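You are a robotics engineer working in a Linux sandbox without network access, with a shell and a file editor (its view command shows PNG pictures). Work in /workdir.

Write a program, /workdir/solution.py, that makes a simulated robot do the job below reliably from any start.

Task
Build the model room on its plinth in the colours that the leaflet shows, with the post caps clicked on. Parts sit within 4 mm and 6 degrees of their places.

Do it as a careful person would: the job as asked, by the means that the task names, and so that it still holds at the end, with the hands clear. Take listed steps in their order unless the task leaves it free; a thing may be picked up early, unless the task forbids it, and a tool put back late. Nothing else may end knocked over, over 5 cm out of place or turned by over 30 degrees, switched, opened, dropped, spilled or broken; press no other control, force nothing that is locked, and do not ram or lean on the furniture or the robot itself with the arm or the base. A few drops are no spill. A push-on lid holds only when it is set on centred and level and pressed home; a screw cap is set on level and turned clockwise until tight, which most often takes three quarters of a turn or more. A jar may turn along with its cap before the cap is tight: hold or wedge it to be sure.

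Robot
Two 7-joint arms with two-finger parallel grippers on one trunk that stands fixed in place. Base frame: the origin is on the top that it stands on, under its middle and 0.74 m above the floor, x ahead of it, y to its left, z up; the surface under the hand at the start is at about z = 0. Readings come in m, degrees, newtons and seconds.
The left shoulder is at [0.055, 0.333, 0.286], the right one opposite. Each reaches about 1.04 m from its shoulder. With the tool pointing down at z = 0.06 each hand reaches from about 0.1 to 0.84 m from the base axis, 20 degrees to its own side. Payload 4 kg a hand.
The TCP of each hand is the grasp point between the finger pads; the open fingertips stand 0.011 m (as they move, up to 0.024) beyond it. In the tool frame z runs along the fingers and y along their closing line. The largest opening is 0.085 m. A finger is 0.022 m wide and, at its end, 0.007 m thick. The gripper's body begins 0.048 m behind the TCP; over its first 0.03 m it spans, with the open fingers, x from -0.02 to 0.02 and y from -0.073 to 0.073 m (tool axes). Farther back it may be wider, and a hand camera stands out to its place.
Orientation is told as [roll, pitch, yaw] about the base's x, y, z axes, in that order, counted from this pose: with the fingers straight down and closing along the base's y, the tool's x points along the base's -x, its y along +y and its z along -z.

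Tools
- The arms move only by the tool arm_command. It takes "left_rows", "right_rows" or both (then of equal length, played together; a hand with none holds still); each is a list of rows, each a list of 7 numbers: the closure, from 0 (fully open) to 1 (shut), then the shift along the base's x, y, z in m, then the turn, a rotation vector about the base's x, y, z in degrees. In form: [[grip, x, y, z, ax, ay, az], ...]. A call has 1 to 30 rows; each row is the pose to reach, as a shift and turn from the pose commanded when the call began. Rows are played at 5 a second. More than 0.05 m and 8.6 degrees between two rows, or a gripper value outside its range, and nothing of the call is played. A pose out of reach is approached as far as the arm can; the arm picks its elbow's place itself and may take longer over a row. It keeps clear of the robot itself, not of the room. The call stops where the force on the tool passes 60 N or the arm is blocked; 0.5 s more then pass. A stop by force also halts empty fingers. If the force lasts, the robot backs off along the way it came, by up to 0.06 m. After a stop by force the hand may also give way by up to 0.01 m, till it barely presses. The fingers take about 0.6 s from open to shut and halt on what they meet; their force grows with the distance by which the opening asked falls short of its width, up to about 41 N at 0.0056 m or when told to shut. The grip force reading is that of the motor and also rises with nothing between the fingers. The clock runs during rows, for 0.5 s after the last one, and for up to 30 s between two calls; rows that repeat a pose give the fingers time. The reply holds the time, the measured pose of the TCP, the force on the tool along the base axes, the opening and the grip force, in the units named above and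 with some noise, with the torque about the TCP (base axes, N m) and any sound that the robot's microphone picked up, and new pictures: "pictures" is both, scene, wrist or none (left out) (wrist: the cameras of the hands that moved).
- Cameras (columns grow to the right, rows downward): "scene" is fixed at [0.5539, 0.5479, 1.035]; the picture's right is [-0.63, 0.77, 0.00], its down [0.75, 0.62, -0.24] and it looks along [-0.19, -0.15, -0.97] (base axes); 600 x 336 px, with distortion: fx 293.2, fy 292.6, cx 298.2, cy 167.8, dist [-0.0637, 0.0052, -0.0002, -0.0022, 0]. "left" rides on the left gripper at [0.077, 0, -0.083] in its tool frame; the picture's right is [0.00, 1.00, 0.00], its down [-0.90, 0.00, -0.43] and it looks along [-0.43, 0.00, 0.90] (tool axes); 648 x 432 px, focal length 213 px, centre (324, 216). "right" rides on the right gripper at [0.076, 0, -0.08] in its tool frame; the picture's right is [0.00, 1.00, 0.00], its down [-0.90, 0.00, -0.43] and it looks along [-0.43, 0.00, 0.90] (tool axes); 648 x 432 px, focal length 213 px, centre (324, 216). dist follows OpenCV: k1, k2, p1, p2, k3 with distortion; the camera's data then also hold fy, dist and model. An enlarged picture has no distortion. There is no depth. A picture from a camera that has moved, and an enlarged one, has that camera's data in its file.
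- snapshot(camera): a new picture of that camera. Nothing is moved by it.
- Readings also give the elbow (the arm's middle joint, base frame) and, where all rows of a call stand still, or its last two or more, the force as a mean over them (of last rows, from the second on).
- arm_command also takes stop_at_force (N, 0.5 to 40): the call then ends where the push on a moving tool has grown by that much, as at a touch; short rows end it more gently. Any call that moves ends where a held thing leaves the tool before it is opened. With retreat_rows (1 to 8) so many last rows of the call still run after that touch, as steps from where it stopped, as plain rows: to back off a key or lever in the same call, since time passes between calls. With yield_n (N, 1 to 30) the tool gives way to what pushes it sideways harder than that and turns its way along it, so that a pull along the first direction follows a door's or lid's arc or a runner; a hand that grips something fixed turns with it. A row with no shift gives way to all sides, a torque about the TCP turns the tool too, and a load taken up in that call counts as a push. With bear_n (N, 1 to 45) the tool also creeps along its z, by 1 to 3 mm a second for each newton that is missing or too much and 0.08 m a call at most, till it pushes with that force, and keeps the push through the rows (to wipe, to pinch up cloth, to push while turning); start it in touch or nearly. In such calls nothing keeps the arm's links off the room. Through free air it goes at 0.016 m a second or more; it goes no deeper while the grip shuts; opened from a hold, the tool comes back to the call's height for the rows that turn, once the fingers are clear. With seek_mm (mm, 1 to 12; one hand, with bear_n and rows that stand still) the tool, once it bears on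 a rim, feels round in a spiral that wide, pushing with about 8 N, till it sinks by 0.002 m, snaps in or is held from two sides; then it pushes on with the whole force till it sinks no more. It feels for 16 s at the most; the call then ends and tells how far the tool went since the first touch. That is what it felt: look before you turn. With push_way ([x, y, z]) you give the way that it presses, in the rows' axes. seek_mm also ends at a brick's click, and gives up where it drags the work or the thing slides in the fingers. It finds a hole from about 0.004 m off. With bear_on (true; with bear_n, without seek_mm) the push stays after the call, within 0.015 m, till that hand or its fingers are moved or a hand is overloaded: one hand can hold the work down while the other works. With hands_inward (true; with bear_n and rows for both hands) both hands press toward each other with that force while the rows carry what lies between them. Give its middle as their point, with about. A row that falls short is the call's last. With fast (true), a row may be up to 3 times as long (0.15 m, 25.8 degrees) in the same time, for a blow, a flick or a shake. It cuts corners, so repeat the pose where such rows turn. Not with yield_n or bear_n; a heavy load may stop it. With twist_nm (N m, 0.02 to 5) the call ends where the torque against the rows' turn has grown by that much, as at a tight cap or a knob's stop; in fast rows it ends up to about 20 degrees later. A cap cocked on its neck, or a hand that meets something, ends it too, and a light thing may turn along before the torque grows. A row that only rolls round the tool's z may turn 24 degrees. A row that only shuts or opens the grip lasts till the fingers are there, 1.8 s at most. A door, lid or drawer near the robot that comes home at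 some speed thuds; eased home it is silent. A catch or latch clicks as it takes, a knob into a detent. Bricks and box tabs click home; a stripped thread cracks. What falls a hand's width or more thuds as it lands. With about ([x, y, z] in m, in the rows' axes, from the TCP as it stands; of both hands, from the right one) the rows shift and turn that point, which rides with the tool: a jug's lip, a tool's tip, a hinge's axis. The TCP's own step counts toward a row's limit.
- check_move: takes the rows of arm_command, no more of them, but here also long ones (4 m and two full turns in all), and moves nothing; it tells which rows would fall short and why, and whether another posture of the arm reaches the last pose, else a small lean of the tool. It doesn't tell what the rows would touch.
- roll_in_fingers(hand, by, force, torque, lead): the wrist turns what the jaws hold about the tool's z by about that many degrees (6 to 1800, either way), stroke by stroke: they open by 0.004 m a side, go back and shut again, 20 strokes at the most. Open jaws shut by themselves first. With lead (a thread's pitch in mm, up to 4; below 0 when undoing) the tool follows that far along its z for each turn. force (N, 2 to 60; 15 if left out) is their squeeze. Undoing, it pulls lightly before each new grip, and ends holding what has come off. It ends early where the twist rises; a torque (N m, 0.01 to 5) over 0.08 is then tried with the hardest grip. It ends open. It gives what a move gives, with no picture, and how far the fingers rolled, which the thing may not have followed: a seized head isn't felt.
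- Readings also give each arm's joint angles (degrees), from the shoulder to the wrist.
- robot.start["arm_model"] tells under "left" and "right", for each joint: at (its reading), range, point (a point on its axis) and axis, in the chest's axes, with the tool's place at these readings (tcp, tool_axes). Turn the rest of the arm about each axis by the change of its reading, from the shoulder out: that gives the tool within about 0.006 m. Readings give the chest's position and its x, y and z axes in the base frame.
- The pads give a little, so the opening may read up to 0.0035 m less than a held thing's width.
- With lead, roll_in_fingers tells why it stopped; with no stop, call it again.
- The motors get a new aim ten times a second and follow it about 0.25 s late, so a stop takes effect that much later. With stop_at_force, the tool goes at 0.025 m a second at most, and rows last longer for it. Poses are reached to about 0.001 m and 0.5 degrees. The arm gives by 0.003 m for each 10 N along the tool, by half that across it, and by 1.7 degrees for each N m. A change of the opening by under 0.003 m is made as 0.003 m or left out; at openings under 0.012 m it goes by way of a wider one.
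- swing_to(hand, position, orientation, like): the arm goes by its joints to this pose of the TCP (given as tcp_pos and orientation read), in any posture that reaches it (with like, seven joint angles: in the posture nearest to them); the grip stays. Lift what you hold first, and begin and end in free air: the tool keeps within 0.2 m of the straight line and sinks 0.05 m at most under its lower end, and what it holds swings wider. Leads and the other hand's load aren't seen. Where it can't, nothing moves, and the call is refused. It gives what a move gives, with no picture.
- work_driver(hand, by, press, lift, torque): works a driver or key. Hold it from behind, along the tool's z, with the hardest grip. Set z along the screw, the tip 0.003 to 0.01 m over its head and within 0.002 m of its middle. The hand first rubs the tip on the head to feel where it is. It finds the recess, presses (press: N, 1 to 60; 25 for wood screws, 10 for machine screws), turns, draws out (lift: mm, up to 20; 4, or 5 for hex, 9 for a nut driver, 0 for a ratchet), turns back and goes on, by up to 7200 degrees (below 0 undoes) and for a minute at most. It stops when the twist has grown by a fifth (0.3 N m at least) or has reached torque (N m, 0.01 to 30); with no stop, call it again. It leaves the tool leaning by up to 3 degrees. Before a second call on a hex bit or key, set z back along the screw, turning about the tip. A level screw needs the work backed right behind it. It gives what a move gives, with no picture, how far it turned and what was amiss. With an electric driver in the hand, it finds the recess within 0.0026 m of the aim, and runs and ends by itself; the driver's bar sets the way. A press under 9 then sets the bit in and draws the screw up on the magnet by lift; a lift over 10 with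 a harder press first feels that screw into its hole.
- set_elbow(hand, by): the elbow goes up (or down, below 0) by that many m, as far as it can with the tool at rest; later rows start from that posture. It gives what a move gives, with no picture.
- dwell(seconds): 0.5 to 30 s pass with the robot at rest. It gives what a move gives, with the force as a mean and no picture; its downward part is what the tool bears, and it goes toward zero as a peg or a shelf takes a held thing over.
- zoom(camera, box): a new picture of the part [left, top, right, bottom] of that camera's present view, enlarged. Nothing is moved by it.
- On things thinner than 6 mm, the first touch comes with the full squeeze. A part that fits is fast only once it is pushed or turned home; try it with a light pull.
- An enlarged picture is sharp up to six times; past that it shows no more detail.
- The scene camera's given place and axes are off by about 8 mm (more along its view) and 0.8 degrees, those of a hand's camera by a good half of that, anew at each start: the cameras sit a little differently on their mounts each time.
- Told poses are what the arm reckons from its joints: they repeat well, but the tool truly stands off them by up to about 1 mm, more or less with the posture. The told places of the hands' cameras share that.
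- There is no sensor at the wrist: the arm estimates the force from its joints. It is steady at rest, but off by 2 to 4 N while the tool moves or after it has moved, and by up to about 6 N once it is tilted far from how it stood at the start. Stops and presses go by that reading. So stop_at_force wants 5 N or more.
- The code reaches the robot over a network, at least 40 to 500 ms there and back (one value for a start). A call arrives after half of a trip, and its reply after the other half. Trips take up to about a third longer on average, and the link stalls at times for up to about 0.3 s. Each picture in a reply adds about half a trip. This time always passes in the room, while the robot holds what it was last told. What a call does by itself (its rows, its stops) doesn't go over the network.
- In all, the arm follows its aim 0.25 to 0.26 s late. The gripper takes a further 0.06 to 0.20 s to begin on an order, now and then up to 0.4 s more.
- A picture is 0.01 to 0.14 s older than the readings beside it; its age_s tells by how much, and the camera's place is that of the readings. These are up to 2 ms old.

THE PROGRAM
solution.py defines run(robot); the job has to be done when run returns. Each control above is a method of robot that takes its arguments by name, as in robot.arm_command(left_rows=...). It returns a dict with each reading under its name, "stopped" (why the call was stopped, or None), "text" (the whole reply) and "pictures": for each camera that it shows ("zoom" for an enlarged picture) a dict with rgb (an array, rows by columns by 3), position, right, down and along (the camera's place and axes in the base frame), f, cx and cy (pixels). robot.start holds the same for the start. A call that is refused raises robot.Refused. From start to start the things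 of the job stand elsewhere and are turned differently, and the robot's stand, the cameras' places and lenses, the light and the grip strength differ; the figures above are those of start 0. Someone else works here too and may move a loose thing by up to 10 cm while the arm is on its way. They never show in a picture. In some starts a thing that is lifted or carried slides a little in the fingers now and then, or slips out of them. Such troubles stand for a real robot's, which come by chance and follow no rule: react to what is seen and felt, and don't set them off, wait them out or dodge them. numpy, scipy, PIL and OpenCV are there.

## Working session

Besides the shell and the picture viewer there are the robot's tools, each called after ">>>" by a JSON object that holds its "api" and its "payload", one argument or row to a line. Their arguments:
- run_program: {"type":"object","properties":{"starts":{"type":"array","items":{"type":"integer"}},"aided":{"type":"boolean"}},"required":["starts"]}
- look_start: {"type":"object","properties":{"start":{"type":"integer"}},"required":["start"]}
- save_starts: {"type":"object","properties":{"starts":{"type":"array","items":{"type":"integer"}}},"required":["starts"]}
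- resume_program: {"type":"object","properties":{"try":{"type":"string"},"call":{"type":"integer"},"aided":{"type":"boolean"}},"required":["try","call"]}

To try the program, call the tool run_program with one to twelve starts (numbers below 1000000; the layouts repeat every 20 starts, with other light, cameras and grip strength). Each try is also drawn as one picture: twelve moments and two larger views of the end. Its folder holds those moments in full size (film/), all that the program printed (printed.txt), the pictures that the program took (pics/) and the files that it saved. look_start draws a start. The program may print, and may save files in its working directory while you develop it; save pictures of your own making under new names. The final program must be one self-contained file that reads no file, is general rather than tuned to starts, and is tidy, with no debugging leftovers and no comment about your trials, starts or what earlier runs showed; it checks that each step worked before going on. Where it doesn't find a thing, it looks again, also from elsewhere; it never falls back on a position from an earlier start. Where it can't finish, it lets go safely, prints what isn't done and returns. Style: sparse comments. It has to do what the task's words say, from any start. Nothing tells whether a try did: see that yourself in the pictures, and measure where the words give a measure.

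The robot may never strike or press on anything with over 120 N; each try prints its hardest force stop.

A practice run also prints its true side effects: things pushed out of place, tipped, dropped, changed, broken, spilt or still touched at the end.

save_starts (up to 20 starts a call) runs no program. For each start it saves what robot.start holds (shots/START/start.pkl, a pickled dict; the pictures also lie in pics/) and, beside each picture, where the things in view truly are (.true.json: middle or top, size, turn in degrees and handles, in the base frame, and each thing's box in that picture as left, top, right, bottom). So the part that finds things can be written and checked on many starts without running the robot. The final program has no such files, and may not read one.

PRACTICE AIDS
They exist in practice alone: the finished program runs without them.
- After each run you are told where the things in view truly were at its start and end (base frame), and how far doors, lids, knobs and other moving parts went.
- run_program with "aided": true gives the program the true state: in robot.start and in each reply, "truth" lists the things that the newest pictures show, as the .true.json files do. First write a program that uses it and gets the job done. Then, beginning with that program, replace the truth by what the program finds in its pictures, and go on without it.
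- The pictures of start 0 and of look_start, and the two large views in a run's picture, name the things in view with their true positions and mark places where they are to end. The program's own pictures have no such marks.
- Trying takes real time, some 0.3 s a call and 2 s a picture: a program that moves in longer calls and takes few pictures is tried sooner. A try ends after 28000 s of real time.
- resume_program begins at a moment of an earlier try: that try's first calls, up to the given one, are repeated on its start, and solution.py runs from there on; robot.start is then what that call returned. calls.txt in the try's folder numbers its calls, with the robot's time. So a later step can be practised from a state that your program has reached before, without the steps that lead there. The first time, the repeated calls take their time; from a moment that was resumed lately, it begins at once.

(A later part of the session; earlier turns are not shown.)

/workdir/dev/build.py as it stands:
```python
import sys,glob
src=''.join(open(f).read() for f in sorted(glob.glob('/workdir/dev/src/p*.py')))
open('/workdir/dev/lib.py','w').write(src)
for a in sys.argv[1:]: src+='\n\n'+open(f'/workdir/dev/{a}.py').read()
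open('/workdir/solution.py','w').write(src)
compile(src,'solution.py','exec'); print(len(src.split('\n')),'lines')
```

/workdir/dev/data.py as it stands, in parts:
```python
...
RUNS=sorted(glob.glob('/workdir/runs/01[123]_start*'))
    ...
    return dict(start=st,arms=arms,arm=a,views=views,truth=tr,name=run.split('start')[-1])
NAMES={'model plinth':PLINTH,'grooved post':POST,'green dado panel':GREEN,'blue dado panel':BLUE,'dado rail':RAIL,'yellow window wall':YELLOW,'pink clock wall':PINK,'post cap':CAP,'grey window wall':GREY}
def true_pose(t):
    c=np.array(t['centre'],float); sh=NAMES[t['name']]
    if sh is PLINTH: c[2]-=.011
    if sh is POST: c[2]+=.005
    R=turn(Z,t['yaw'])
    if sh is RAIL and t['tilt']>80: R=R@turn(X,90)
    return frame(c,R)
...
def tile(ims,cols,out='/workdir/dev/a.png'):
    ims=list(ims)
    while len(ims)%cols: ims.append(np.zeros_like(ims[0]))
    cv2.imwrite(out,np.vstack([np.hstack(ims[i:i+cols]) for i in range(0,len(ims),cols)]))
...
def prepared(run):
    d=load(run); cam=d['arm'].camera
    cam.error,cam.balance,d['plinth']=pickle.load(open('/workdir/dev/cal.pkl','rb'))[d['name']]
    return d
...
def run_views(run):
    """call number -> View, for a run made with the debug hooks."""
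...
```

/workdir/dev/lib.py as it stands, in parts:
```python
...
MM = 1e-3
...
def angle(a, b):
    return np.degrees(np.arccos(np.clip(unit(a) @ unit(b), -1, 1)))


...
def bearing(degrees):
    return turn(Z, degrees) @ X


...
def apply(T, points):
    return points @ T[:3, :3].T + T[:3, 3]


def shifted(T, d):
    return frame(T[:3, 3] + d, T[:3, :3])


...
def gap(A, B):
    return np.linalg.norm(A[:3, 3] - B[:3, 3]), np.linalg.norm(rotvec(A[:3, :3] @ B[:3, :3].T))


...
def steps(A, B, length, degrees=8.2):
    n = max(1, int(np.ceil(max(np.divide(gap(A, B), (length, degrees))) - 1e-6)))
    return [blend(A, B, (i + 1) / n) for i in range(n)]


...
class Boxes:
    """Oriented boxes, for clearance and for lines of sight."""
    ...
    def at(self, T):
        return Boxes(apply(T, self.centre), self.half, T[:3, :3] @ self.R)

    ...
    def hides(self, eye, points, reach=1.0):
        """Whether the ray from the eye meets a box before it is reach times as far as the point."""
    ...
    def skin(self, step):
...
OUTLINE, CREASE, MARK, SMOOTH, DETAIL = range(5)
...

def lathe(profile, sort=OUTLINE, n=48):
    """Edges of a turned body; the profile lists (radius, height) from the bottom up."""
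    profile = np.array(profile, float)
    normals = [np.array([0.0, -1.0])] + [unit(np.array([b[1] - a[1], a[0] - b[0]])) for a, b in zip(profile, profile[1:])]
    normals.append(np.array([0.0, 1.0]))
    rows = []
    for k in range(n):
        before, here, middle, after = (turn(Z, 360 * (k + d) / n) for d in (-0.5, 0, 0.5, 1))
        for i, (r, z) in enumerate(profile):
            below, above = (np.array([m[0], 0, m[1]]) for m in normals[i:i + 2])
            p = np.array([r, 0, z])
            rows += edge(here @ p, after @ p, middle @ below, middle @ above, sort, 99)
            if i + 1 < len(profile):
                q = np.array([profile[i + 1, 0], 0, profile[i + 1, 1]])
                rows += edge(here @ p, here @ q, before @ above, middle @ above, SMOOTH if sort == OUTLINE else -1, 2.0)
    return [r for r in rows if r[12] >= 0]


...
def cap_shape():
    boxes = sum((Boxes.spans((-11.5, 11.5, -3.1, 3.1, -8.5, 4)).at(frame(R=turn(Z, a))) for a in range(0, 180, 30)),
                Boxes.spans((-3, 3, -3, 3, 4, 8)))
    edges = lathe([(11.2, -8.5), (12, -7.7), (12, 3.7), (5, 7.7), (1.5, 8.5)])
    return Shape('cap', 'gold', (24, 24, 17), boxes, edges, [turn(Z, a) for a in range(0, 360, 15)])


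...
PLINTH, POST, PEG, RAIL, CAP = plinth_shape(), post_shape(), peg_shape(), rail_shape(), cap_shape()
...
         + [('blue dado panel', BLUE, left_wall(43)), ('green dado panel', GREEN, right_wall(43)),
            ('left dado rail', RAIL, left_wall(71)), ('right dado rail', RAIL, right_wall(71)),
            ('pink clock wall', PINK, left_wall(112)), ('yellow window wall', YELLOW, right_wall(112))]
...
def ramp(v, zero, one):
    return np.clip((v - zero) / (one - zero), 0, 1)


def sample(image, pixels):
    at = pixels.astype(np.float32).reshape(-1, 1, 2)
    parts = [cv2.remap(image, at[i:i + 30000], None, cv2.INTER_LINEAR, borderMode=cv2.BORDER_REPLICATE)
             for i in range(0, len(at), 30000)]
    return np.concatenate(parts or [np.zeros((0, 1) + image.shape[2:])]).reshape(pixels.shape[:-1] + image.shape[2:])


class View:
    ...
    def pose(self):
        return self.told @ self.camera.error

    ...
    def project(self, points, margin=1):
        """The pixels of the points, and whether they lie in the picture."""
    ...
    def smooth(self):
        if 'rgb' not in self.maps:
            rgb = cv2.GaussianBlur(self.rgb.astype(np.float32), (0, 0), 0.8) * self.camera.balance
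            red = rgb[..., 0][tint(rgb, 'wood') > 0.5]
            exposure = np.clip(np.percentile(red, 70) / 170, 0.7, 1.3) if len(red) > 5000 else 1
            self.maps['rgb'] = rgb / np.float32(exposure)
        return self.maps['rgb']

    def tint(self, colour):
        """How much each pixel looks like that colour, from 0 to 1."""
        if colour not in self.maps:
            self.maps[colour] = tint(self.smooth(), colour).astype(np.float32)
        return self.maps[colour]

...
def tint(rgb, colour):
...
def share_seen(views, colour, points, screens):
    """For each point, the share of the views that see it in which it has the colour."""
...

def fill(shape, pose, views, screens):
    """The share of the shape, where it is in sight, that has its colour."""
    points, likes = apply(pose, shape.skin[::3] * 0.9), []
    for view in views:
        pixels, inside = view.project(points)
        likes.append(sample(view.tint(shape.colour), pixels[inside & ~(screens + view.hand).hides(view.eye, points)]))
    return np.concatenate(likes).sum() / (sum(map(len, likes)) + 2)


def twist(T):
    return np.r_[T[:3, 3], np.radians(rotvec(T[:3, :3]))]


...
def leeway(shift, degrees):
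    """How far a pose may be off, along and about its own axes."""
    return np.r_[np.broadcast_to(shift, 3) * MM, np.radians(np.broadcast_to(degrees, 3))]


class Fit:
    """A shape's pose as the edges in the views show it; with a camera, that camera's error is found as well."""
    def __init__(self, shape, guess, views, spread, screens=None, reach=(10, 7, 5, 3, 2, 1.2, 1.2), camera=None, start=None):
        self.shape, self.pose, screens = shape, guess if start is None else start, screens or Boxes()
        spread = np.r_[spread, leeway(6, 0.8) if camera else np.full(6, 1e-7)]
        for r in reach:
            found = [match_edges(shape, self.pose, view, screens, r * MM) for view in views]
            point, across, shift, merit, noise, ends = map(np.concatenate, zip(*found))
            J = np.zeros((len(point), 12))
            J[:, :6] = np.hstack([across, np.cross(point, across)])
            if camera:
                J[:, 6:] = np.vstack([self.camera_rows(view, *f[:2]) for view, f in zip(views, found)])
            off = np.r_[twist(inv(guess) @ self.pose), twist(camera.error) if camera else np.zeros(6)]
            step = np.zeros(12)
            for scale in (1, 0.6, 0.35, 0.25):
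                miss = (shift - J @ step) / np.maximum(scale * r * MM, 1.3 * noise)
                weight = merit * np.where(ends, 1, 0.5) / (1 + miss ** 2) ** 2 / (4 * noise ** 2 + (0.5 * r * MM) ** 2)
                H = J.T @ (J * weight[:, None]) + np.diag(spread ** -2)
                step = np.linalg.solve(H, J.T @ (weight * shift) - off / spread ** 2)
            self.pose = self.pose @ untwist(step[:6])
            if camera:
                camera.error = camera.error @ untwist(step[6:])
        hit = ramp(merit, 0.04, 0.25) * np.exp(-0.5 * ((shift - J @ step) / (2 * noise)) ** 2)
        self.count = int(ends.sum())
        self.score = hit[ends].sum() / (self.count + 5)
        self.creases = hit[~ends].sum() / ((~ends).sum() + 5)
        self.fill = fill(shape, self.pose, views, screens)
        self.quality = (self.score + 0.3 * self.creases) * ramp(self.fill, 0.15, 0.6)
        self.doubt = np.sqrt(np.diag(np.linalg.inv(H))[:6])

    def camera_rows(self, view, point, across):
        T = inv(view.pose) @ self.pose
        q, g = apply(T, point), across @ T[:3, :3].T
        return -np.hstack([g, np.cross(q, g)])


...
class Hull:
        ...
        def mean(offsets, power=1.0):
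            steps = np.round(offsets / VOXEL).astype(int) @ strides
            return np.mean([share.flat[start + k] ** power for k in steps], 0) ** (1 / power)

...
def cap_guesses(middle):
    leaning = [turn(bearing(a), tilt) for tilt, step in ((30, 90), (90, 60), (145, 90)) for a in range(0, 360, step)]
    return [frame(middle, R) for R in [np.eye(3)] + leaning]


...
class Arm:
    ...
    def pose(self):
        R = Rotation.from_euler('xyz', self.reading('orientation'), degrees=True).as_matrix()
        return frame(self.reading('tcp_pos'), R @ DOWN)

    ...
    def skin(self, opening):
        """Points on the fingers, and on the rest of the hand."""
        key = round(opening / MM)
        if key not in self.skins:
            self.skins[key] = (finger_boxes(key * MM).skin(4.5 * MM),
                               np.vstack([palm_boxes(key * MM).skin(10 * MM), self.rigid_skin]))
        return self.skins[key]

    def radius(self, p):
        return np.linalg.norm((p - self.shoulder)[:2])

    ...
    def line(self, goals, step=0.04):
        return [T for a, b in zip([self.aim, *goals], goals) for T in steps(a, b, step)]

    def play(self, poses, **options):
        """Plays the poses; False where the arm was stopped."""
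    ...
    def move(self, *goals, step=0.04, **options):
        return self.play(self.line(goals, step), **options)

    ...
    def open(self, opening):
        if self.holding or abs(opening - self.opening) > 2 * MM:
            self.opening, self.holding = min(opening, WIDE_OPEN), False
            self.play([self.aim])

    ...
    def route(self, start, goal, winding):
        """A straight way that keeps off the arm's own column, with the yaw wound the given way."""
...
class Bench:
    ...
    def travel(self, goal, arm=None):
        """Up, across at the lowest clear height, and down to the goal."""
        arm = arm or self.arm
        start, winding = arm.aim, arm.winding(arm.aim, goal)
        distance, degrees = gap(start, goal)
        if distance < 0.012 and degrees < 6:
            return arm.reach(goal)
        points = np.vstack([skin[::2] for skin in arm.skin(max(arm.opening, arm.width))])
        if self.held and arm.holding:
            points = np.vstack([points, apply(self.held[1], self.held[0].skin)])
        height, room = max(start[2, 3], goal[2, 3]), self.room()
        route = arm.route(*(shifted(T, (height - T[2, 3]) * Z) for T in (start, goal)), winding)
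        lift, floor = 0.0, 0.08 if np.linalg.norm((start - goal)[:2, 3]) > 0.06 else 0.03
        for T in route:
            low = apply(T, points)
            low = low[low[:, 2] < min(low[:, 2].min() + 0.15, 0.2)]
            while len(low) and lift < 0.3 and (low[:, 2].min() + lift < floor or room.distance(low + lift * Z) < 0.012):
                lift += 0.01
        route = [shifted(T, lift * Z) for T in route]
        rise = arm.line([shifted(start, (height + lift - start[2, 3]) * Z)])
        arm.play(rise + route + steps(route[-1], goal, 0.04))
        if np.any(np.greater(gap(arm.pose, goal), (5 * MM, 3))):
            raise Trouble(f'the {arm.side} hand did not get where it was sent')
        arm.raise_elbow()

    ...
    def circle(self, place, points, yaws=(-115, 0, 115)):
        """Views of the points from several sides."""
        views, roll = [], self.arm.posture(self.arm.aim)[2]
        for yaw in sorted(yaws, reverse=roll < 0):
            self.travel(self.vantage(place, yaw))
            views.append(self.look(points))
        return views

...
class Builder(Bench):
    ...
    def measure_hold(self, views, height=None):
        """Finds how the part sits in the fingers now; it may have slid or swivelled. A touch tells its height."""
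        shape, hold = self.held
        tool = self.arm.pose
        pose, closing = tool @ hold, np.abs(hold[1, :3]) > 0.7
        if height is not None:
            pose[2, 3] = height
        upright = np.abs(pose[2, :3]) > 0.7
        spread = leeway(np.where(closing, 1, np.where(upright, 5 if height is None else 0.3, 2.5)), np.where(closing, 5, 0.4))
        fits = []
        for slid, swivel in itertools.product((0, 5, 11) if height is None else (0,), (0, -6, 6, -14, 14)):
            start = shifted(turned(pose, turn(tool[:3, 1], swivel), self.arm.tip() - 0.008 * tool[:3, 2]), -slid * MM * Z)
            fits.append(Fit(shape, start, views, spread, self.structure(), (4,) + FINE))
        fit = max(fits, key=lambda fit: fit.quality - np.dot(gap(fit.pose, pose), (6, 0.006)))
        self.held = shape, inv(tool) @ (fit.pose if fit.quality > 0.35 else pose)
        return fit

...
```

View /workdir/dev/a.png

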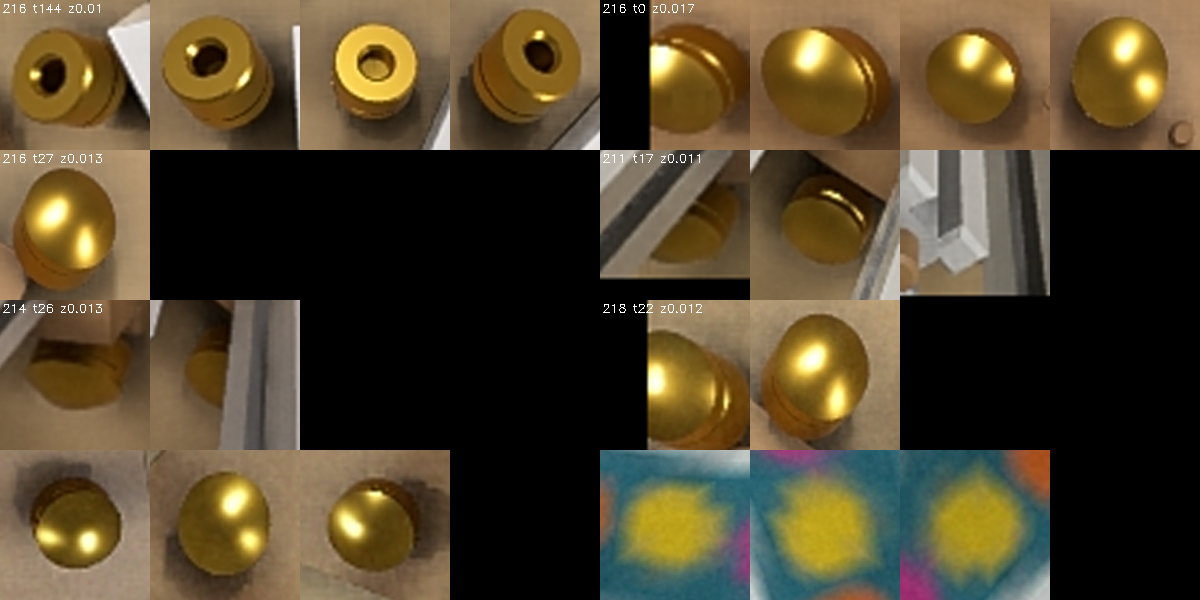

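```bash
cd /workdir && cat > dev/ed.py <<'EOF'
def sub(name, a, b):
    import glob
    path = name if '/' in name else glob.glob(f'/workdir/dev/src/{name}*.py')[0]
    s = open(path).read(); assert s.count(a) == 1, (path, a[:60], s.count(a)); open(path, 'w').write(s.replace(a, b))
def between(name, a, b, new):
    import glob
    path = name if '/' in name else glob.glob(f'/workdir/dev/src/{name}*.py')[0]
    s = open(path).read(); assert s.count(a) == 1, (path, a[:60], s.count(a)); i = s.index(a); j = s.index(b, i + 1) if b else len(s)
    open(path, 'w').write(s[:i] + new + s[j:])
EOF
cd dev && python3 - <<'EOF'
from ed import *
sub('p2', '''def lathe(profile, sort=OUTLINE, n=48):
    """Edges of a turned body; the profile lists (radius, height) from the bottom up."""''', '''def lathe(profile, sort=OUTLINE, n=48, sharp=9):
    """Edges of a turned body; the profile lists (radius, height) from the bottom up, the first few of them sharp."""''')
sub('p2', "middle @ below, middle @ above, sort, 99)", "middle @ below, middle @ above, sort if i < sharp else SMOOTH, 99)")
sub('p2', "edges = lathe([(11.2, -8.5), (12, -7.7), (12, 3.7), (5, 7.7), (1.5, 8.5)])",
    "edges = lathe([(11.2, -8.5), (12, -7.7), (12, 3.7), (5, 7.7), (1.5, 8.5)], sharp=3) + lathe([(5.5, -8.5)], DETAIL, 24)")
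between('p3', "def fill(shape", "def twist", '''def surface(shape, pose, views, screens):
    """The share of the shape, where it is in sight, that has its colour, and how much its brightness varies there."""
    points, likes, lights = apply(pose, shape.skin[::1 if shape is CAP else 3] * 0.9), [], []
    for view in views:
        pixels, inside = view.project(points)
        pixels = pixels[inside & ~(screens + view.hand).hides(view.eye, points)]
        likes.append(sample(view.tint(shape.colour), pixels))
        lights.append(sample(view.smooth(), pixels)[:, 1])
    likes, lights = np.concatenate(likes), np.concatenate(lights)
    dim, bright = np.percentile(np.r_[lights[likes > 0.8], 128], (8, 92))
    return likes.sum() / (len(likes) + 2), 1 - dim / bright


''')
between('p3', "        self.creases = hit", "    def camera_rows", '''        self.match = self.score + 0.3 * hit[~ends].sum() / ((~ends).sum() + 5)
        fill, gleam = surface(shape, self.pose, views, screens)
        self.quality = self.match * ramp(fill, 0.15, 0.6)
        if shape is CAP:
            bore = hit[(np.hypot(*point.T[:2]) < 6 * MM) & (point[:, 2] < 0)]
            self.quality *= ramp(gleam, 0.1, 0.3) * (1 + (bore - 0.35).sum() / (len(bore) + 20))

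''')
sub('p7', "fit = max(fits, key=lambda fit: fit.quality - np.dot(gap(fit.pose, pose), (6, 0.006)))", "fit = max(fits, key=lambda fit: fit.match - np.dot(gap(fit.pose, pose), (6, 0.006)))")
sub('p7', "(fit.pose if fit.quality > 0.35 else pose)", "(fit.pose if fit.match > 0.3 else pose)")
sub('p6', "arm.play(rise + route + steps(route[-1], goal, 0.04))", "arm.move(shifted(start, (height + lift - start[2, 3]) * Z), *route, goal)")
sub('p6', "        rise = arm.line([shifted(start, (height + lift - start[2, 3]) * Z)])\n", "")
EOF
cd .. && python3 dev/build.py && cd dev && cat > t9.py <<'EOF'
from data import *
def both(views, p, screens):
    fs = [Fit(CAP, T, views, leeway(8, 15), screens) for T in cap_guesses(p)]
    up = max([f for f in fs if f.pose[2, 2] > 0.5], key=lambda f: f.quality, default=None)
    dn = max([f for f in fs if f.pose[2, 2] <= 0.5], key=lambda f: f.quality, default=None)
    return ' | '.join(f'q{f.quality:.2f} m{f.match:.2f} t{angle(f.pose[:3, 2], Z):.0f} z{f.pose[2, 3] * 1e3:.0f} g{surface(CAP, f.pose, views, screens)[1]:.2f}' for f in (up, dn) if f)
for name in ('216', '211', '214', '218', '200', '205', '210'):
    d = prepared([r for r in RUNS if r.endswith('start' + name)][0])
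    screens = sum((NAMES[t['name']].boxes.at(true_pose(t)) for t in d['truth'] if t['name'] in NAMES and t['name'] != 'post cap'), Boxes())
    for t in [t for t in d['truth'] if t['name'] == 'post cap'][:3 if name > '210' else 1]:
        print(name, 't', t['tilt'], both([v for v in d['views'] if v.tag == 'near'], np.array(t['centre']), screens))
V = run_views('018_start4')
for ns, p in (((90, 92, 94), (.3397, .6466, .016)), ((90, 92, 94), (.3397, .535, .016)), ((105, 107, 109), (.187, .7424, .031))):
    print(p, both([V[n] for n in V if ns[0] - 1 <= n <= ns[-1]], np.array(p), Boxes()))
EOF
python3 t9.py
```

```text
1632 lines
216 t 144 q1.00 m1.00 t38 z13 g0.66 | q1.29 m0.99 t145 z10 g0.66
216 t 0 q1.01 m1.01 t2 z17 g0.66 | q0.87 m0.80 t128 z13 g0.67
216 t 27 q1.06 m1.06 t28 z11 g0.69 | q1.13 m1.02 t138 z9 g0.70
211 t 17 q1.04 m1.04 t19 z11 g0.41 | q1.03 m0.88 t84 z7 g0.41
211 t 0 q1.16 m1.16 t1 z16 g0.69 | q1.04 m0.85 t97 z11 g0.71
211 t 0 q1.18 m1.18 t1 z16 g0.67 | q1.04 m0.90 t116 z13 g0.70
214 t 0 q1.06 m1.06 t1 z17 g0.66 | q0.95 m0.85 t116 z14 g0.67
214 t 26 q0.86 m0.86 t28 z13 g0.44 | q0.83 m0.80 t77 z11 g0.43
214 t 0 q1.11 m1.11 t1 z17 g0.67 | q1.02 m1.03 t172 z13 g0.67
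218 t 0 q0.75 m0.75 t13 z9 g0.58 | q0.92 m0.74 t76 z7 g0.51
218 t 22 q0.86 m0.86 t24 z14 g0.68 | q0.97 m0.84 t158 z11 g0.68
218 t 0 q0.82 m0.82 t2 z17 g0.67 | q0.77 m0.76 t162 z13 g0.67
200 t 0 q1.09 m1.09 t1 z16 g0.70 | q0.97 m1.00 t171 z12 g0.70
205 t 0 q1.12 m1.12 t1 z16 g0.64 | q0.94 m1.02 t174 z12 g0.64
210 t 0 q1.17 m1.17 t1 z17 g0.70 | q1.04 m1.09 t178 z13 g0.70
(0.3397, 0.6466, 0.016) q1.14 m1.14 t2 z16 g0.68 | q1.17 m1.08 t175 z13 g0.68
(0.3397, 0.535, 0.016) q1.12 m1.12 t2 z16 g0.70 | q1.01 m0.99 t165 z13 g0.70
(0.187, 0.7424, 0.031) q0.34 m0.83 t25 z34 g0.18 | q0.27 m0.85 t154 z31 g0.18
```

```bash
cd /workdir/dev && python3 - <<'EOF'
from ed import *
sub('p2', " + lathe([(5.5, -8.5)], DETAIL, 24)", "")
sub('p3', '''            bore = hit[(np.hypot(*point.T[:2]) < 6 * MM) & (point[:, 2] < 0)]
            self.quality *= ramp(gleam, 0.1, 0.3) * (1 + (bore - 0.35).sum() / (len(bore) + 20))
''', '''            self.quality *= ramp(gleam, 0.1, 0.3) * bore_seen(self.pose, views, screens)
''')
sub('p3', "def twist(T):", '''def bore_seen(pose, views, screens):
    """Over 1 where the cap's underside is in sight and shows its dark bore, under 1 where it shows none."""
    rings = apply(pose, np.array([[r * bearing(a) - 8.5 * Z for a in range(0, 360, 20)] for r in (2, 3.3, 7.5, 9)]) * MM)
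    votes = []
    for view in views:
        pixels, inside = view.project(rings)
        hidden = (screens + view.hand).hides(view.eye, rings.reshape(-1, 3))
        if inside.all() and not hidden.any() and angle(view.eye - pose[:3, 3], -pose[:3, 2]) < 68:
            light = sample(view.smooth(), pixels)[..., 1]
            votes.append(ramp(np.percentile(light[:2], 15) / np.percentile(light[2:], 30), 0.85, 0.6))
    return 0.7 + 0.5 * np.mean(votes) if votes else 1.0


def twist(T):''')
EOF
cd .. && python3 dev/build.py && cd dev && python3 t9.py
```

```text
1644 lines
216 t 144 q1.00 m1.00 t38 z13 g0.66 | q1.21 m1.00 t145 z10 g0.66
216 t 0 q1.01 m1.01 t2 z17 g0.66 | q0.74 m0.74 t69 z17 g0.67
216 t 27 q1.06 m1.06 t28 z11 g0.69 | q0.87 m0.87 t61 z16 g0.68
211 t 17 q1.04 m1.04 t19 z11 g0.41 | q0.86 m0.86 t85 z7 g0.42
211 t 0 q1.16 m1.16 t1 z16 g0.69 | q0.85 m0.85 t60 z14 g0.74
211 t 0 q1.18 m1.18 t1 z16 g0.67 | q0.82 m0.82 t74 z16 g0.66
214 t 0 q1.06 m1.06 t1 z17 g0.66 | q0.76 m0.76 t77 z18 g0.68
214 t 26 q0.86 m0.86 t28 z13 g0.44 | q0.92 m0.77 t142 z9 g0.44
214 t 0 q1.11 m1.11 t1 z17 g0.67 | q0.80 m0.80 t80 z17 g0.67
218 t 0 q0.75 m0.75 t13 z9 g0.58 | q0.73 m0.73 t76 z7 g0.52
218 t 22 q0.86 m0.86 t24 z14 g0.68 | q0.77 m0.77 t70 z15 g0.71
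218 t 0 q0.82 m0.82 t2 z17 g0.67 | q0.70 m0.70 t60 z17 g0.67
200 t 0 q1.09 m1.09 t1 z16 g0.70 | q0.75 m0.75 t71 z17 g0.73
205 t 0 q1.12 m1.12 t1 z16 g0.64 | q0.77 m0.77 t69 z18 g0.65
210 t 0 q1.17 m1.17 t1 z17 g0.70 | q0.79 m1.12 t178 z13 g0.70
(0.3397, 0.6466, 0.016) q1.14 m1.14 t2 z16 g0.68 | q0.98 m0.98 t61 z16 g0.70
(0.3397, 0.535, 0.016) q1.12 m1.12 t2 z16 g0.70 | q0.91 m0.91 t63 z15 g0.70
(0.187, 0.7424, 0.031) q0.34 m0.83 t25 z34 g0.18 | q0.24 m0.87 t155 z30 g0.18
```

```bash
cd /workdir/dev && cat > t10.py <<'EOF'
from data import *
ims = []
for name in ('200', '201', '205', '215', '216', '218'):
    d = prepared([r for r in RUNS if r.endswith('start' + name)][0]); arm = d['arm']; P = d['plinth']
    views = [v for v in d['views'] if v.tag == 'wide']
    ticks = np.arange(-0.3, 0.3, 0.003)
    cells = np.stack(np.meshgrid(ticks, ticks, [0.0], indexing='ij'), -1).reshape(-1, 3) + P[:3, 3]
    screens = PLINTH.boxes.at(P) + sum((NAMES[t['name']].boxes.at(true_pose(t)) for t in d['truth'] if t['name'] in NAMES), Boxes())
    s = share_seen(views, 'table', cells, screens).reshape(len(ticks), -1)
    tr = share_seen(views, 'tray', cells, screens).reshape(len(ticks), -1)
    im = cv2.resize((np.dstack([tr * 0, s, np.maximum(s, tr)]) * 255).astype(np.uint8), None, fx=2, fy=2)
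    px = lambda p: (int((p[1] - P[1, 3] + .3) / .0015), int((p[0] - P[0, 3] + .3) / .0015))
    cv2.circle(im, px(arm.shoulder), int(.255 / .0015), (255, 0, 0)); cv2.circle(im, px(arm.shoulder), 30, (255, 0, 0))
    for _, sh, T in STEPS[:5]: cv2.circle(im, px(apply(P, T[:3, 3])), 4, (255, 255, 255), -1)
    for t in d['truth']:
        if t['name'] in NAMES and t['name'] != 'model plinth': cv2.circle(im, px(t['centre']), 3, (255, 0, 255), -1)
    cv2.putText(im, name, (5, 20), 0, .7, (255, 255, 255), 2)
    ims.append(im); print(name, len(views), [round(arm.radius(apply(P, T[:3, 3])), 3) for _, sh, T in STEPS[:5]])
tile(ims, 3)
EOF
python3 t10.py
```

```text
200 7 [np.float64(0.22), np.float64(0.346), np.float64(0.175), np.float64(0.185), np.float64(0.281)]
201 7 [np.float64(0.258), np.float64(0.114), np.float64(0.298), np.float64(0.269), np.float64(0.186)]
205 7 [np.float64(0.329), np.float64(0.193), np.float64(0.326), np.float64(0.319), np.float64(0.26)]
215 7 [np.float64(0.138), np.float64(0.278), np.float64(0.161), np.float64(0.132), np.float64(0.207)]
216 7 [np.float64(0.308), np.float64(0.168), np.float64(0.316), np.float64(0.304), np.float64(0.238)]
218 7 [np.float64(0.112), np.float64(0.144), np.float64(0.251), np.float64(0.18), np.float64(0.107)]
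```

View /workdir/dev/a.png

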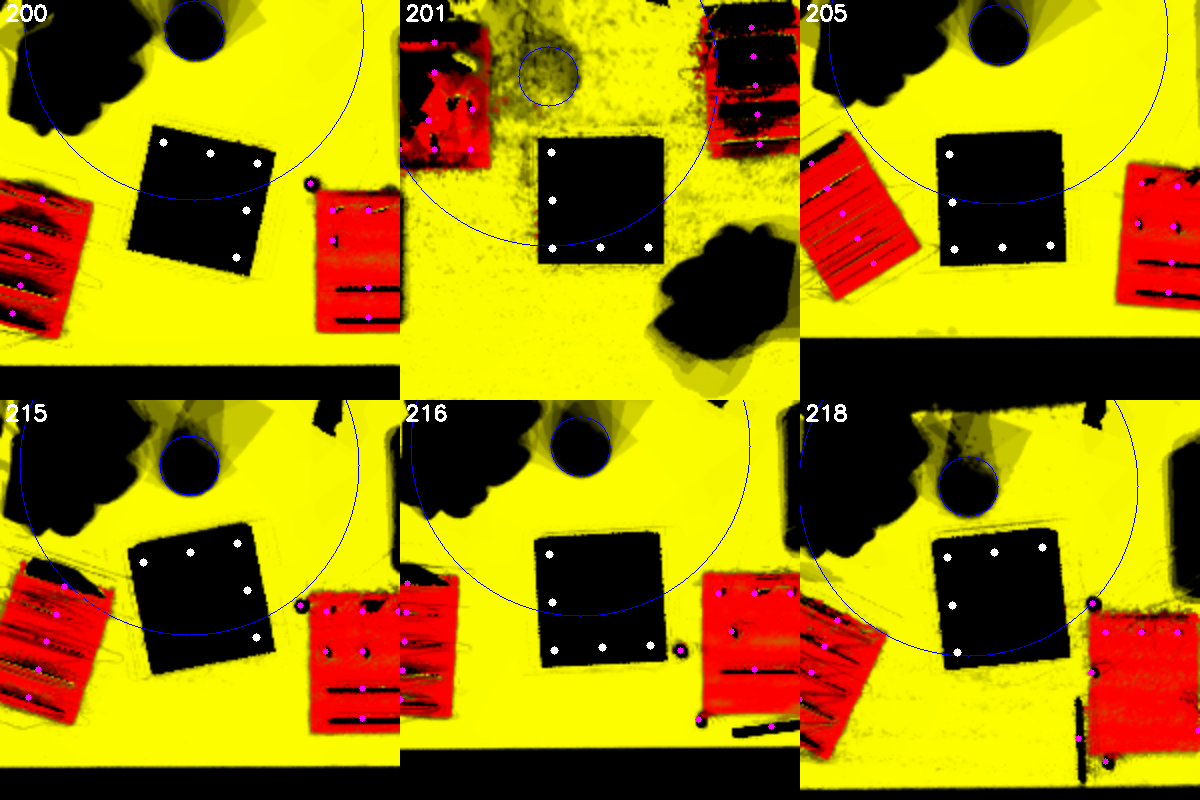

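```bash
cd /workdir && wc -l dev/src/* && cat dev/src/p1_geometry.py dev/src/p2_parts.py
```

```text
  178 dev/src/p1_geometry.py
  162 dev/src/p2_parts.py
  413 dev/src/p3_vision.py
  236 dev/src/p4_arm.py
  125 dev/src/p5_plan.py
  217 dev/src/p6_job.py
  312 dev/src/p7_build.py
 1643 total
"""Builds the model room: posts, dado panels, dado rails, walls and post caps, in the leaflet's order."""
import functools
import itertools

import cv2
import numpy as np
from scipy import ndimage
from scipy.spatial import cKDTree
from scipy.spatial.transform import Rotation

MM = 1e-3
X, Y, Z = np.eye(3)
DOWN = np.diag([-1.0, 1.0, -1.0])


class Trouble(Exception):
    """A step did not work; the caller may look again and retry."""


class Dropped(Trouble):
    """The part is no longer between the fingers."""


# ---------------------------------------------------------------- geometry

def unit(v):
    return v / (np.linalg.norm(v, axis=-1, keepdims=True) + 1e-12)


def turn(axis, degrees):
    return Rotation.from_rotvec(np.radians(degrees) * unit(np.asarray(axis, float))).as_matrix()


def rotvec(R):
    return np.degrees(Rotation.from_matrix(R).as_rotvec())


def angle(a, b):
    return np.degrees(np.arccos(np.clip(unit(a) @ unit(b), -1, 1)))


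def wrap(degrees):
    return (degrees + 180) % 360 - 180


def heading(v):
    return np.degrees(np.arctan2(v[1], v[0]))


def bearing(degrees):
    return turn(Z, degrees) @ X


def swing(a, b):
    """The shortest rotation that takes direction a to b."""
    axis = np.cross(a, b)
    if np.linalg.norm(axis) < 1e-9:
        axis = np.cross(a, X if abs(a[0]) < 0.9 else Y)
    return turn(axis, angle(a, b))


def frame(p=(0, 0, 0), R=None):
    T = np.eye(4)
    T[:3, 3] = p
    if R is not None:
        T[:3, :3] = R
    return T


def axes(y, z):
    z = unit(z)
    y = unit(y - (y @ z) * z)
    return np.column_stack([np.cross(y, z), y, z])


def inv(T):
    return frame(-T[:3, :3].T @ T[:3, 3], T[:3, :3].T)


def apply(T, points):
    return points @ T[:3, :3].T + T[:3, 3]


def shifted(T, d):
    return frame(T[:3, 3] + d, T[:3, :3])


def turned(T, R, about):
    return frame(about + R @ (T[:3, 3] - about), R @ T[:3, :3])


def gap(A, B):
    return np.linalg.norm(A[:3, 3] - B[:3, 3]), np.linalg.norm(rotvec(A[:3, :3] @ B[:3, :3].T))


def blend(A, B, t):
    v = rotvec(B[:3, :3] @ A[:3, :3].T)
    return frame(A[:3, 3] + t * (B[:3, 3] - A[:3, 3]), turn(v, t * np.linalg.norm(v)) @ A[:3, :3])


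def steps(A, B, length, degrees=8.2):
    n = max(1, int(np.ceil(max(np.divide(gap(A, B), (length, degrees))) - 1e-6)))
    return [blend(A, B, (i + 1) / n) for i in range(n)]


def tool_down(yaw, pitch=0.0):
    """Tool axes; a positive pitch lifts the camera."""
    return turn(Z, yaw) @ turn(Y, pitch) @ DOWN


CORNERS = np.array(list(itertools.product((-1.0, 1.0), repeat=3)))


class Boxes:
    """Oriented boxes, for clearance and for lines of sight."""

    def __init__(self, centre=(), half=(), R=None):
        self.centre = np.reshape(centre, (-1, 3)).astype(float)
        self.half = np.reshape(half, (-1, 3)).astype(float)
        self.R = np.tile(np.eye(3), (len(self.half), 1, 1)) if R is None else np.reshape(R, (-1, 3, 3))

    @staticmethod
    def spans(*rows):
        """Each row is x0, x1, y0, y1, z0, z1 in mm."""
        a = np.array(rows, float).reshape(-1, 3, 2) * MM
        return Boxes(a.mean(2), np.abs(a[:, :, 1] - a[:, :, 0]) / 2)

    @staticmethod
    def bar(a, b, wide, thick):
        a, b = np.array(a, float) * MM, np.array(b, float) * MM
        return Boxes((a + b) / 2, (wide * MM / 2, thick * MM / 2, np.linalg.norm(b - a) / 2), swing(Z, b - a))

    def __add__(self, other):
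        return Boxes(np.vstack([self.centre, other.centre]), np.vstack([self.half, other.half]),
                     np.vstack([self.R, other.R]))

    def at(self, T):
        return Boxes(apply(T, self.centre), self.half, T[:3, :3] @ self.R)

    def grown(self, by):
        return Boxes(self.centre, self.half + by, self.R)

    def near(self, point, radius):
        keep = self.distances(point[None])[:, 0] < radius
        return Boxes(self.centre[keep], self.half[keep], self.R[keep])

    def corners(self):
        return (CORNERS * self.half[:, None]) @ self.R.transpose(0, 2, 1) + self.centre[:, None]

    def local(self, points):
        return points[None] @ self.R - self.centre[:, None] @ self.R

    def distances(self, points):
        q = np.abs(self.local(points)) - self.half[:, None]
        out = np.maximum(q, 0)
        deepest = np.maximum(np.maximum(q[..., 0], q[..., 1]), q[..., 2])
        return np.sqrt(np.einsum('ijk,ijk->ij', out, out)) + np.minimum(deepest, 0)

    def distance(self, points):
        return self.distances(points).min(0, initial=1.0)

    def hides(self, eye, points, reach=1.0):
        """Whether the ray from the eye meets a box before it is reach times as far as the point."""
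        start = self.local(eye[None])
        way = (points - eye)[None] @ self.R + 1e-12
        a, b = (-self.half[:, None] - start) / way, (self.half[:, None] - start) / way
        low, high = np.minimum(a, b), np.maximum(a, b)
        enter = np.maximum(np.maximum(low[..., 0], low[..., 1]), low[..., 2])
        leave = np.minimum(np.minimum(high[..., 0], high[..., 1]), high[..., 2])
        return ((enter < leave) & (enter < reach) & (leave > 0)).any(0)

    def skin(self, step):
        out = [np.zeros((0, 3))]
        for centre, half, R in zip(self.centre, self.half, self.R):
            ticks = [np.linspace(-1, 1, int(np.ceil(2 * h / step)) + 1) for h in half]
            grid = np.stack(np.meshgrid(*ticks), -1).reshape(-1, 3)
            out.append((grid[np.abs(grid).max(1) > 0.999] * half) @ R.T + centre)
        return np.vstack(out)


# ---------------------------------------------------------------- the kit and the hand (sizes in mm)

OUTLINE, CREASE, MARK, SMOOTH, DETAIL = range(5)


def edge(a, b, face1, face2, sort, step=3.0):
    """Samples along an edge: point, tangent, the normals of its two faces and its sort."""
    a, b = np.array(a, float), np.array(b, float)
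    n = max(1, round(np.linalg.norm(b - a) / step))
    return [np.r_[(a + (b - a) * (i + 0.5) / n) * MM, unit(b - a), face1, face2, sort] for i in range(n)]


def prism(outline, z0, z1, sort=OUTLINE, step=3.0):
    """Edges of an upright prism over an anticlockwise outline."""
    rows, points = [], [np.r_[p, 0.0] for p in outline]
    for a, b, c in zip(points, points[1:] + points[:1], points[2:] + points[:2]):
        side, following = unit(np.cross(b - a, Z)), unit(np.cross(c - b, Z))
        fine = step if np.linalg.norm(b - a) > 30 else 1.5
        rows += edge(a + z1 * Z, b + z1 * Z, side, Z, sort, fine) + edge(a + z0 * Z, b + z0 * Z, side, -Z, sort, fine)
        if np.cross(side, following)[2] > 0:
            rows += edge(b + z0 * Z, b + z1 * Z, side, following, sort, step if z1 - z0 > 30 else 2.0)
    return rows


def lathe(profile, sort=OUTLINE, n=48, sharp=9):
    """Edges of a turned body; the profile lists (radius, height) from the bottom up, the first few of them sharp."""
    profile = np.array(profile, float)
    normals = [np.array([0.0, -1.0])] + [unit(np.array([b[1] - a[1], a[0] - b[0]])) for a, b in zip(profile, profile[1:])]
    normals.append(np.array([0.0, 1.0]))
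    rows = []
    for k in range(n):
        before, here, middle, after = (turn(Z, 360 * (k + d) / n) for d in (-0.5, 0, 0.5, 1))
        for i, (r, z) in enumerate(profile):
            below, above = (np.array([m[0], 0, m[1]]) for m in normals[i:i + 2])
            p = np.array([r, 0, z])
            rows += edge(here @ p, after @ p, middle @ below, middle @ above, sort if i < sharp else SMOOTH, 99)
            if i + 1 < len(profile):
                q = np.array([profile[i + 1, 0], 0, profile[i + 1, 1]])
                rows += edge(here @ p, here @ q, before @ above, middle @ above, SMOOTH if sort == OUTLINE else -1, 2.0)
    return [r for r in rows if r[12] >= 0]


def rectangle(x0, x1, y0, y1):
    return [(x0, y0), (x1, y0), (x1, y1), (x0, y1)]


def patch(outline, z, step):
    """The border of a flat patch that is not of the part's colour."""
    rows, points = [], [np.r_[p, z] for p in outline]
    for a, b in zip(points, points[1:] + points[:1]):
        rows += edge(a, b, -unit(np.cross(b - a, Z)), Z, MARK, step)
    return rows


class Shape:
    def __init__(self, kind, colour, size, boxes, edges, flips):
        self.kind, self.colour, self.size, self.boxes = kind, colour, np.array(size) * MM, boxes
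        self.edges = np.array(edges)
        self.flips = [frame(R=R) for R in flips]
        self.skin = boxes.skin(6 * MM)


def panel_shape(kind, colour, height):
    h = height / 2
    return Shape(kind, colour, (130, 6, height), Boxes.spans((-65, 65, -3, 3, -h, h)),
                 prism(rectangle(-65, 65, -3, 3), -h, h), [np.eye(3), turn(Z, 180)])


def post_shape():
    side = [(11, -11), (11, -3.5), (6, -3.5), (6, 3.5), (11, 3.5)]
    section = [tuple((turn(Z, 90 * k) @ np.r_[p, 0])[:2]) for k in range(4) for p in side]
    bars = [(3.5 * i, 11 * i, 3.5 * j, 11 * j, -63, 62) for i in (-1, 1) for j in (-1, 1)]
    boxes = Boxes.spans(*bars, (-6, 6, -6, 6, -63, 62), (-2.8, 2.8, -2.8, 2.8, 62, 71), (-6.7, 6.7, -6.7, 6.7, -81, -63))
    edges = prism(section, -63, 62, step=5.0) + lathe([(4, 63), (4, 70), (3, 71)], DETAIL, 24)
    edges += prism(rectangle(-6.7, 6.7, -6.7, 6.7), -80.7, -63, DETAIL)
    return Shape('post', 'white', (22, 22, 126), boxes, edges, [turn(Z, 90 * k) for k in range(4)])


def peg_shape():
    return Shape('peg', 'wood', (8, 8, 8), Boxes.spans((-2.8, 2.8, -2.8, 2.8, 0, 8)), lathe([(4, 0), (4, 7), (3, 8)], n=36), [])


def rail_shape():
    end = [(60, -6), (60, -3), (65, -3), (65, 3), (60, 3), (60, 6)]
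    return Shape('rail', 'white', (130, 12, 14), Boxes.spans((-60, 60, -6, 6, -7, 7), (-65, 65, -3, 3, -7, 7)),
                 prism(end + [(-x, -y) for x, y in end], -7, 7), [np.eye(3), turn(Z, 180), turn(X, 180), turn(Y, 180)])


def cap_shape():
    boxes = sum((Boxes.spans((-11.5, 11.5, -3.1, 3.1, -8.5, 4)).at(frame(R=turn(Z, a))) for a in range(0, 180, 30)),
                Boxes.spans((-3, 3, -3, 3, 4, 8)))
    edges = lathe([(11.2, -8.5), (12, -7.7), (12, 3.7), (5, 7.7), (1.5, 8.5)], sharp=3)
    return Shape('cap', 'gold', (24, 24, 17), boxes, edges, [turn(Z, a) for a in range(0, 360, 15)])


def plinth_shape():
    edges = prism(rectangle(-95, 95, -95, 95), 0, 22, step=5.0) + patch(rectangle(-61, 87, -87, 61), 22, 5.0)
    for x, y in SOCKETS:
        edges += patch(rectangle(x - 7, x + 7, y - 7, y + 7), 22, 2.0)
    return Shape('plinth', 'white', (190, 190, 22), Boxes.spans((-95, 95, -95, 95, 0, 22)), edges, [np.eye(3)])


SOCKETS = [(-72, 72), (72, 72), (-72, -72)]
DECK, POST_TOP, TENON = 22 * MM, 148 * MM, 18 * MM
PLINTH, POST, PEG, RAIL, CAP = plinth_shape(), post_shape(), peg_shape(), rail_shape(), cap_shape()
BLUE, GREEN = panel_shape('dado', 'blue', 42), panel_shape('dado', 'green', 42)
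PINK, YELLOW, GREY = (panel_shape('wall', colour, 68) for colour in ('pink', 'yellow', 'grey'))
PARTS = [POST, RAIL, CAP, BLUE, GREEN, PINK, YELLOW, GREY]


def left_wall(z):
    return frame(np.array([-72, 0, z]) * MM, turn(Z, 90))


def right_wall(z):
    return frame(np.array([0, 72, z]) * MM)


# The leaflet's steps: what goes where, in the plinth's frame.
STEPS = ([(f'post {i + 1}', POST, frame(np.array([x, y, 85]) * MM)) for i, (x, y) in enumerate(SOCKETS)]
         + [('blue dado panel', BLUE, left_wall(43)), ('green dado panel', GREEN, right_wall(43)),
            ('left dado rail', RAIL, left_wall(71)), ('right dado rail', RAIL, right_wall(71)),
            ('pink clock wall', PINK, left_wall(112)), ('yellow window wall', YELLOW, right_wall(112))]
         + [(f'post cap {i + 1}', CAP, frame(np.array([x, y, 156.5]) * MM)) for i, (x, y) in enumerate(SOCKETS)])

WIDE_OPEN = 0.085


def fingertip(opening):
    """How far the fingertips stand beyond the TCP."""
    return 0.024 + 0.0572 * (np.sqrt(1 - (opening / 0.1144 - 0.096) ** 2) - 0.995)


def finger_boxes(opening):
    w, tip = opening / 2 / MM, fingertip(opening) / MM
    boxes = Boxes()
    for s in (-1, 1):
        boxes += Boxes.spans((-11, 11, s * w, s * (w + 7), tip - 37.5, tip),
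                             (-9, 9, s * (w + 7), s * (w + 13), tip - 42, tip - 6))
    return boxes


def palm_boxes(opening):
    w, tip = opening / 2 / MM, fingertip(opening) / MM
    boxes = Boxes.spans((-20, 20, -22, 22, -68, -48), (-20, 20, -42, 42, -95, -68))
    for s in (-1, 1):
        knuckle = (0, s * (58 + w * 0.24), -68 - w * 0.5)
        boxes += Boxes.spans((-14, 14, s * w, s * (w + 28), tip - 55, tip - 40))
        boxes += Boxes.bar((0, s * (w + 6), tip - 54), (0, s * 13, -88), 38, 13)
        boxes += Boxes.bar((0, s * (w + 24), tip - 44), knuckle, 28, 13)
    return boxes


def wrist_boxes():
    drums = Boxes.spans((-37, 37, -16, 16, -200, -92), (-43, 43, -18, 18, -355, -200))
    boxes = Boxes.spans((-59, -34, -19, 19, -127, -84), (36, 80, -46, 46, -172, -138), (34, 70, -6, 6, -126, -100))
    return sum((drums.at(frame(R=turn(Z, a))) for a in range(0, 180, 45)), boxes)


CAMERA_HOUSING = Boxes.spans((-16, 16, -14, 14, -30, 0))
```

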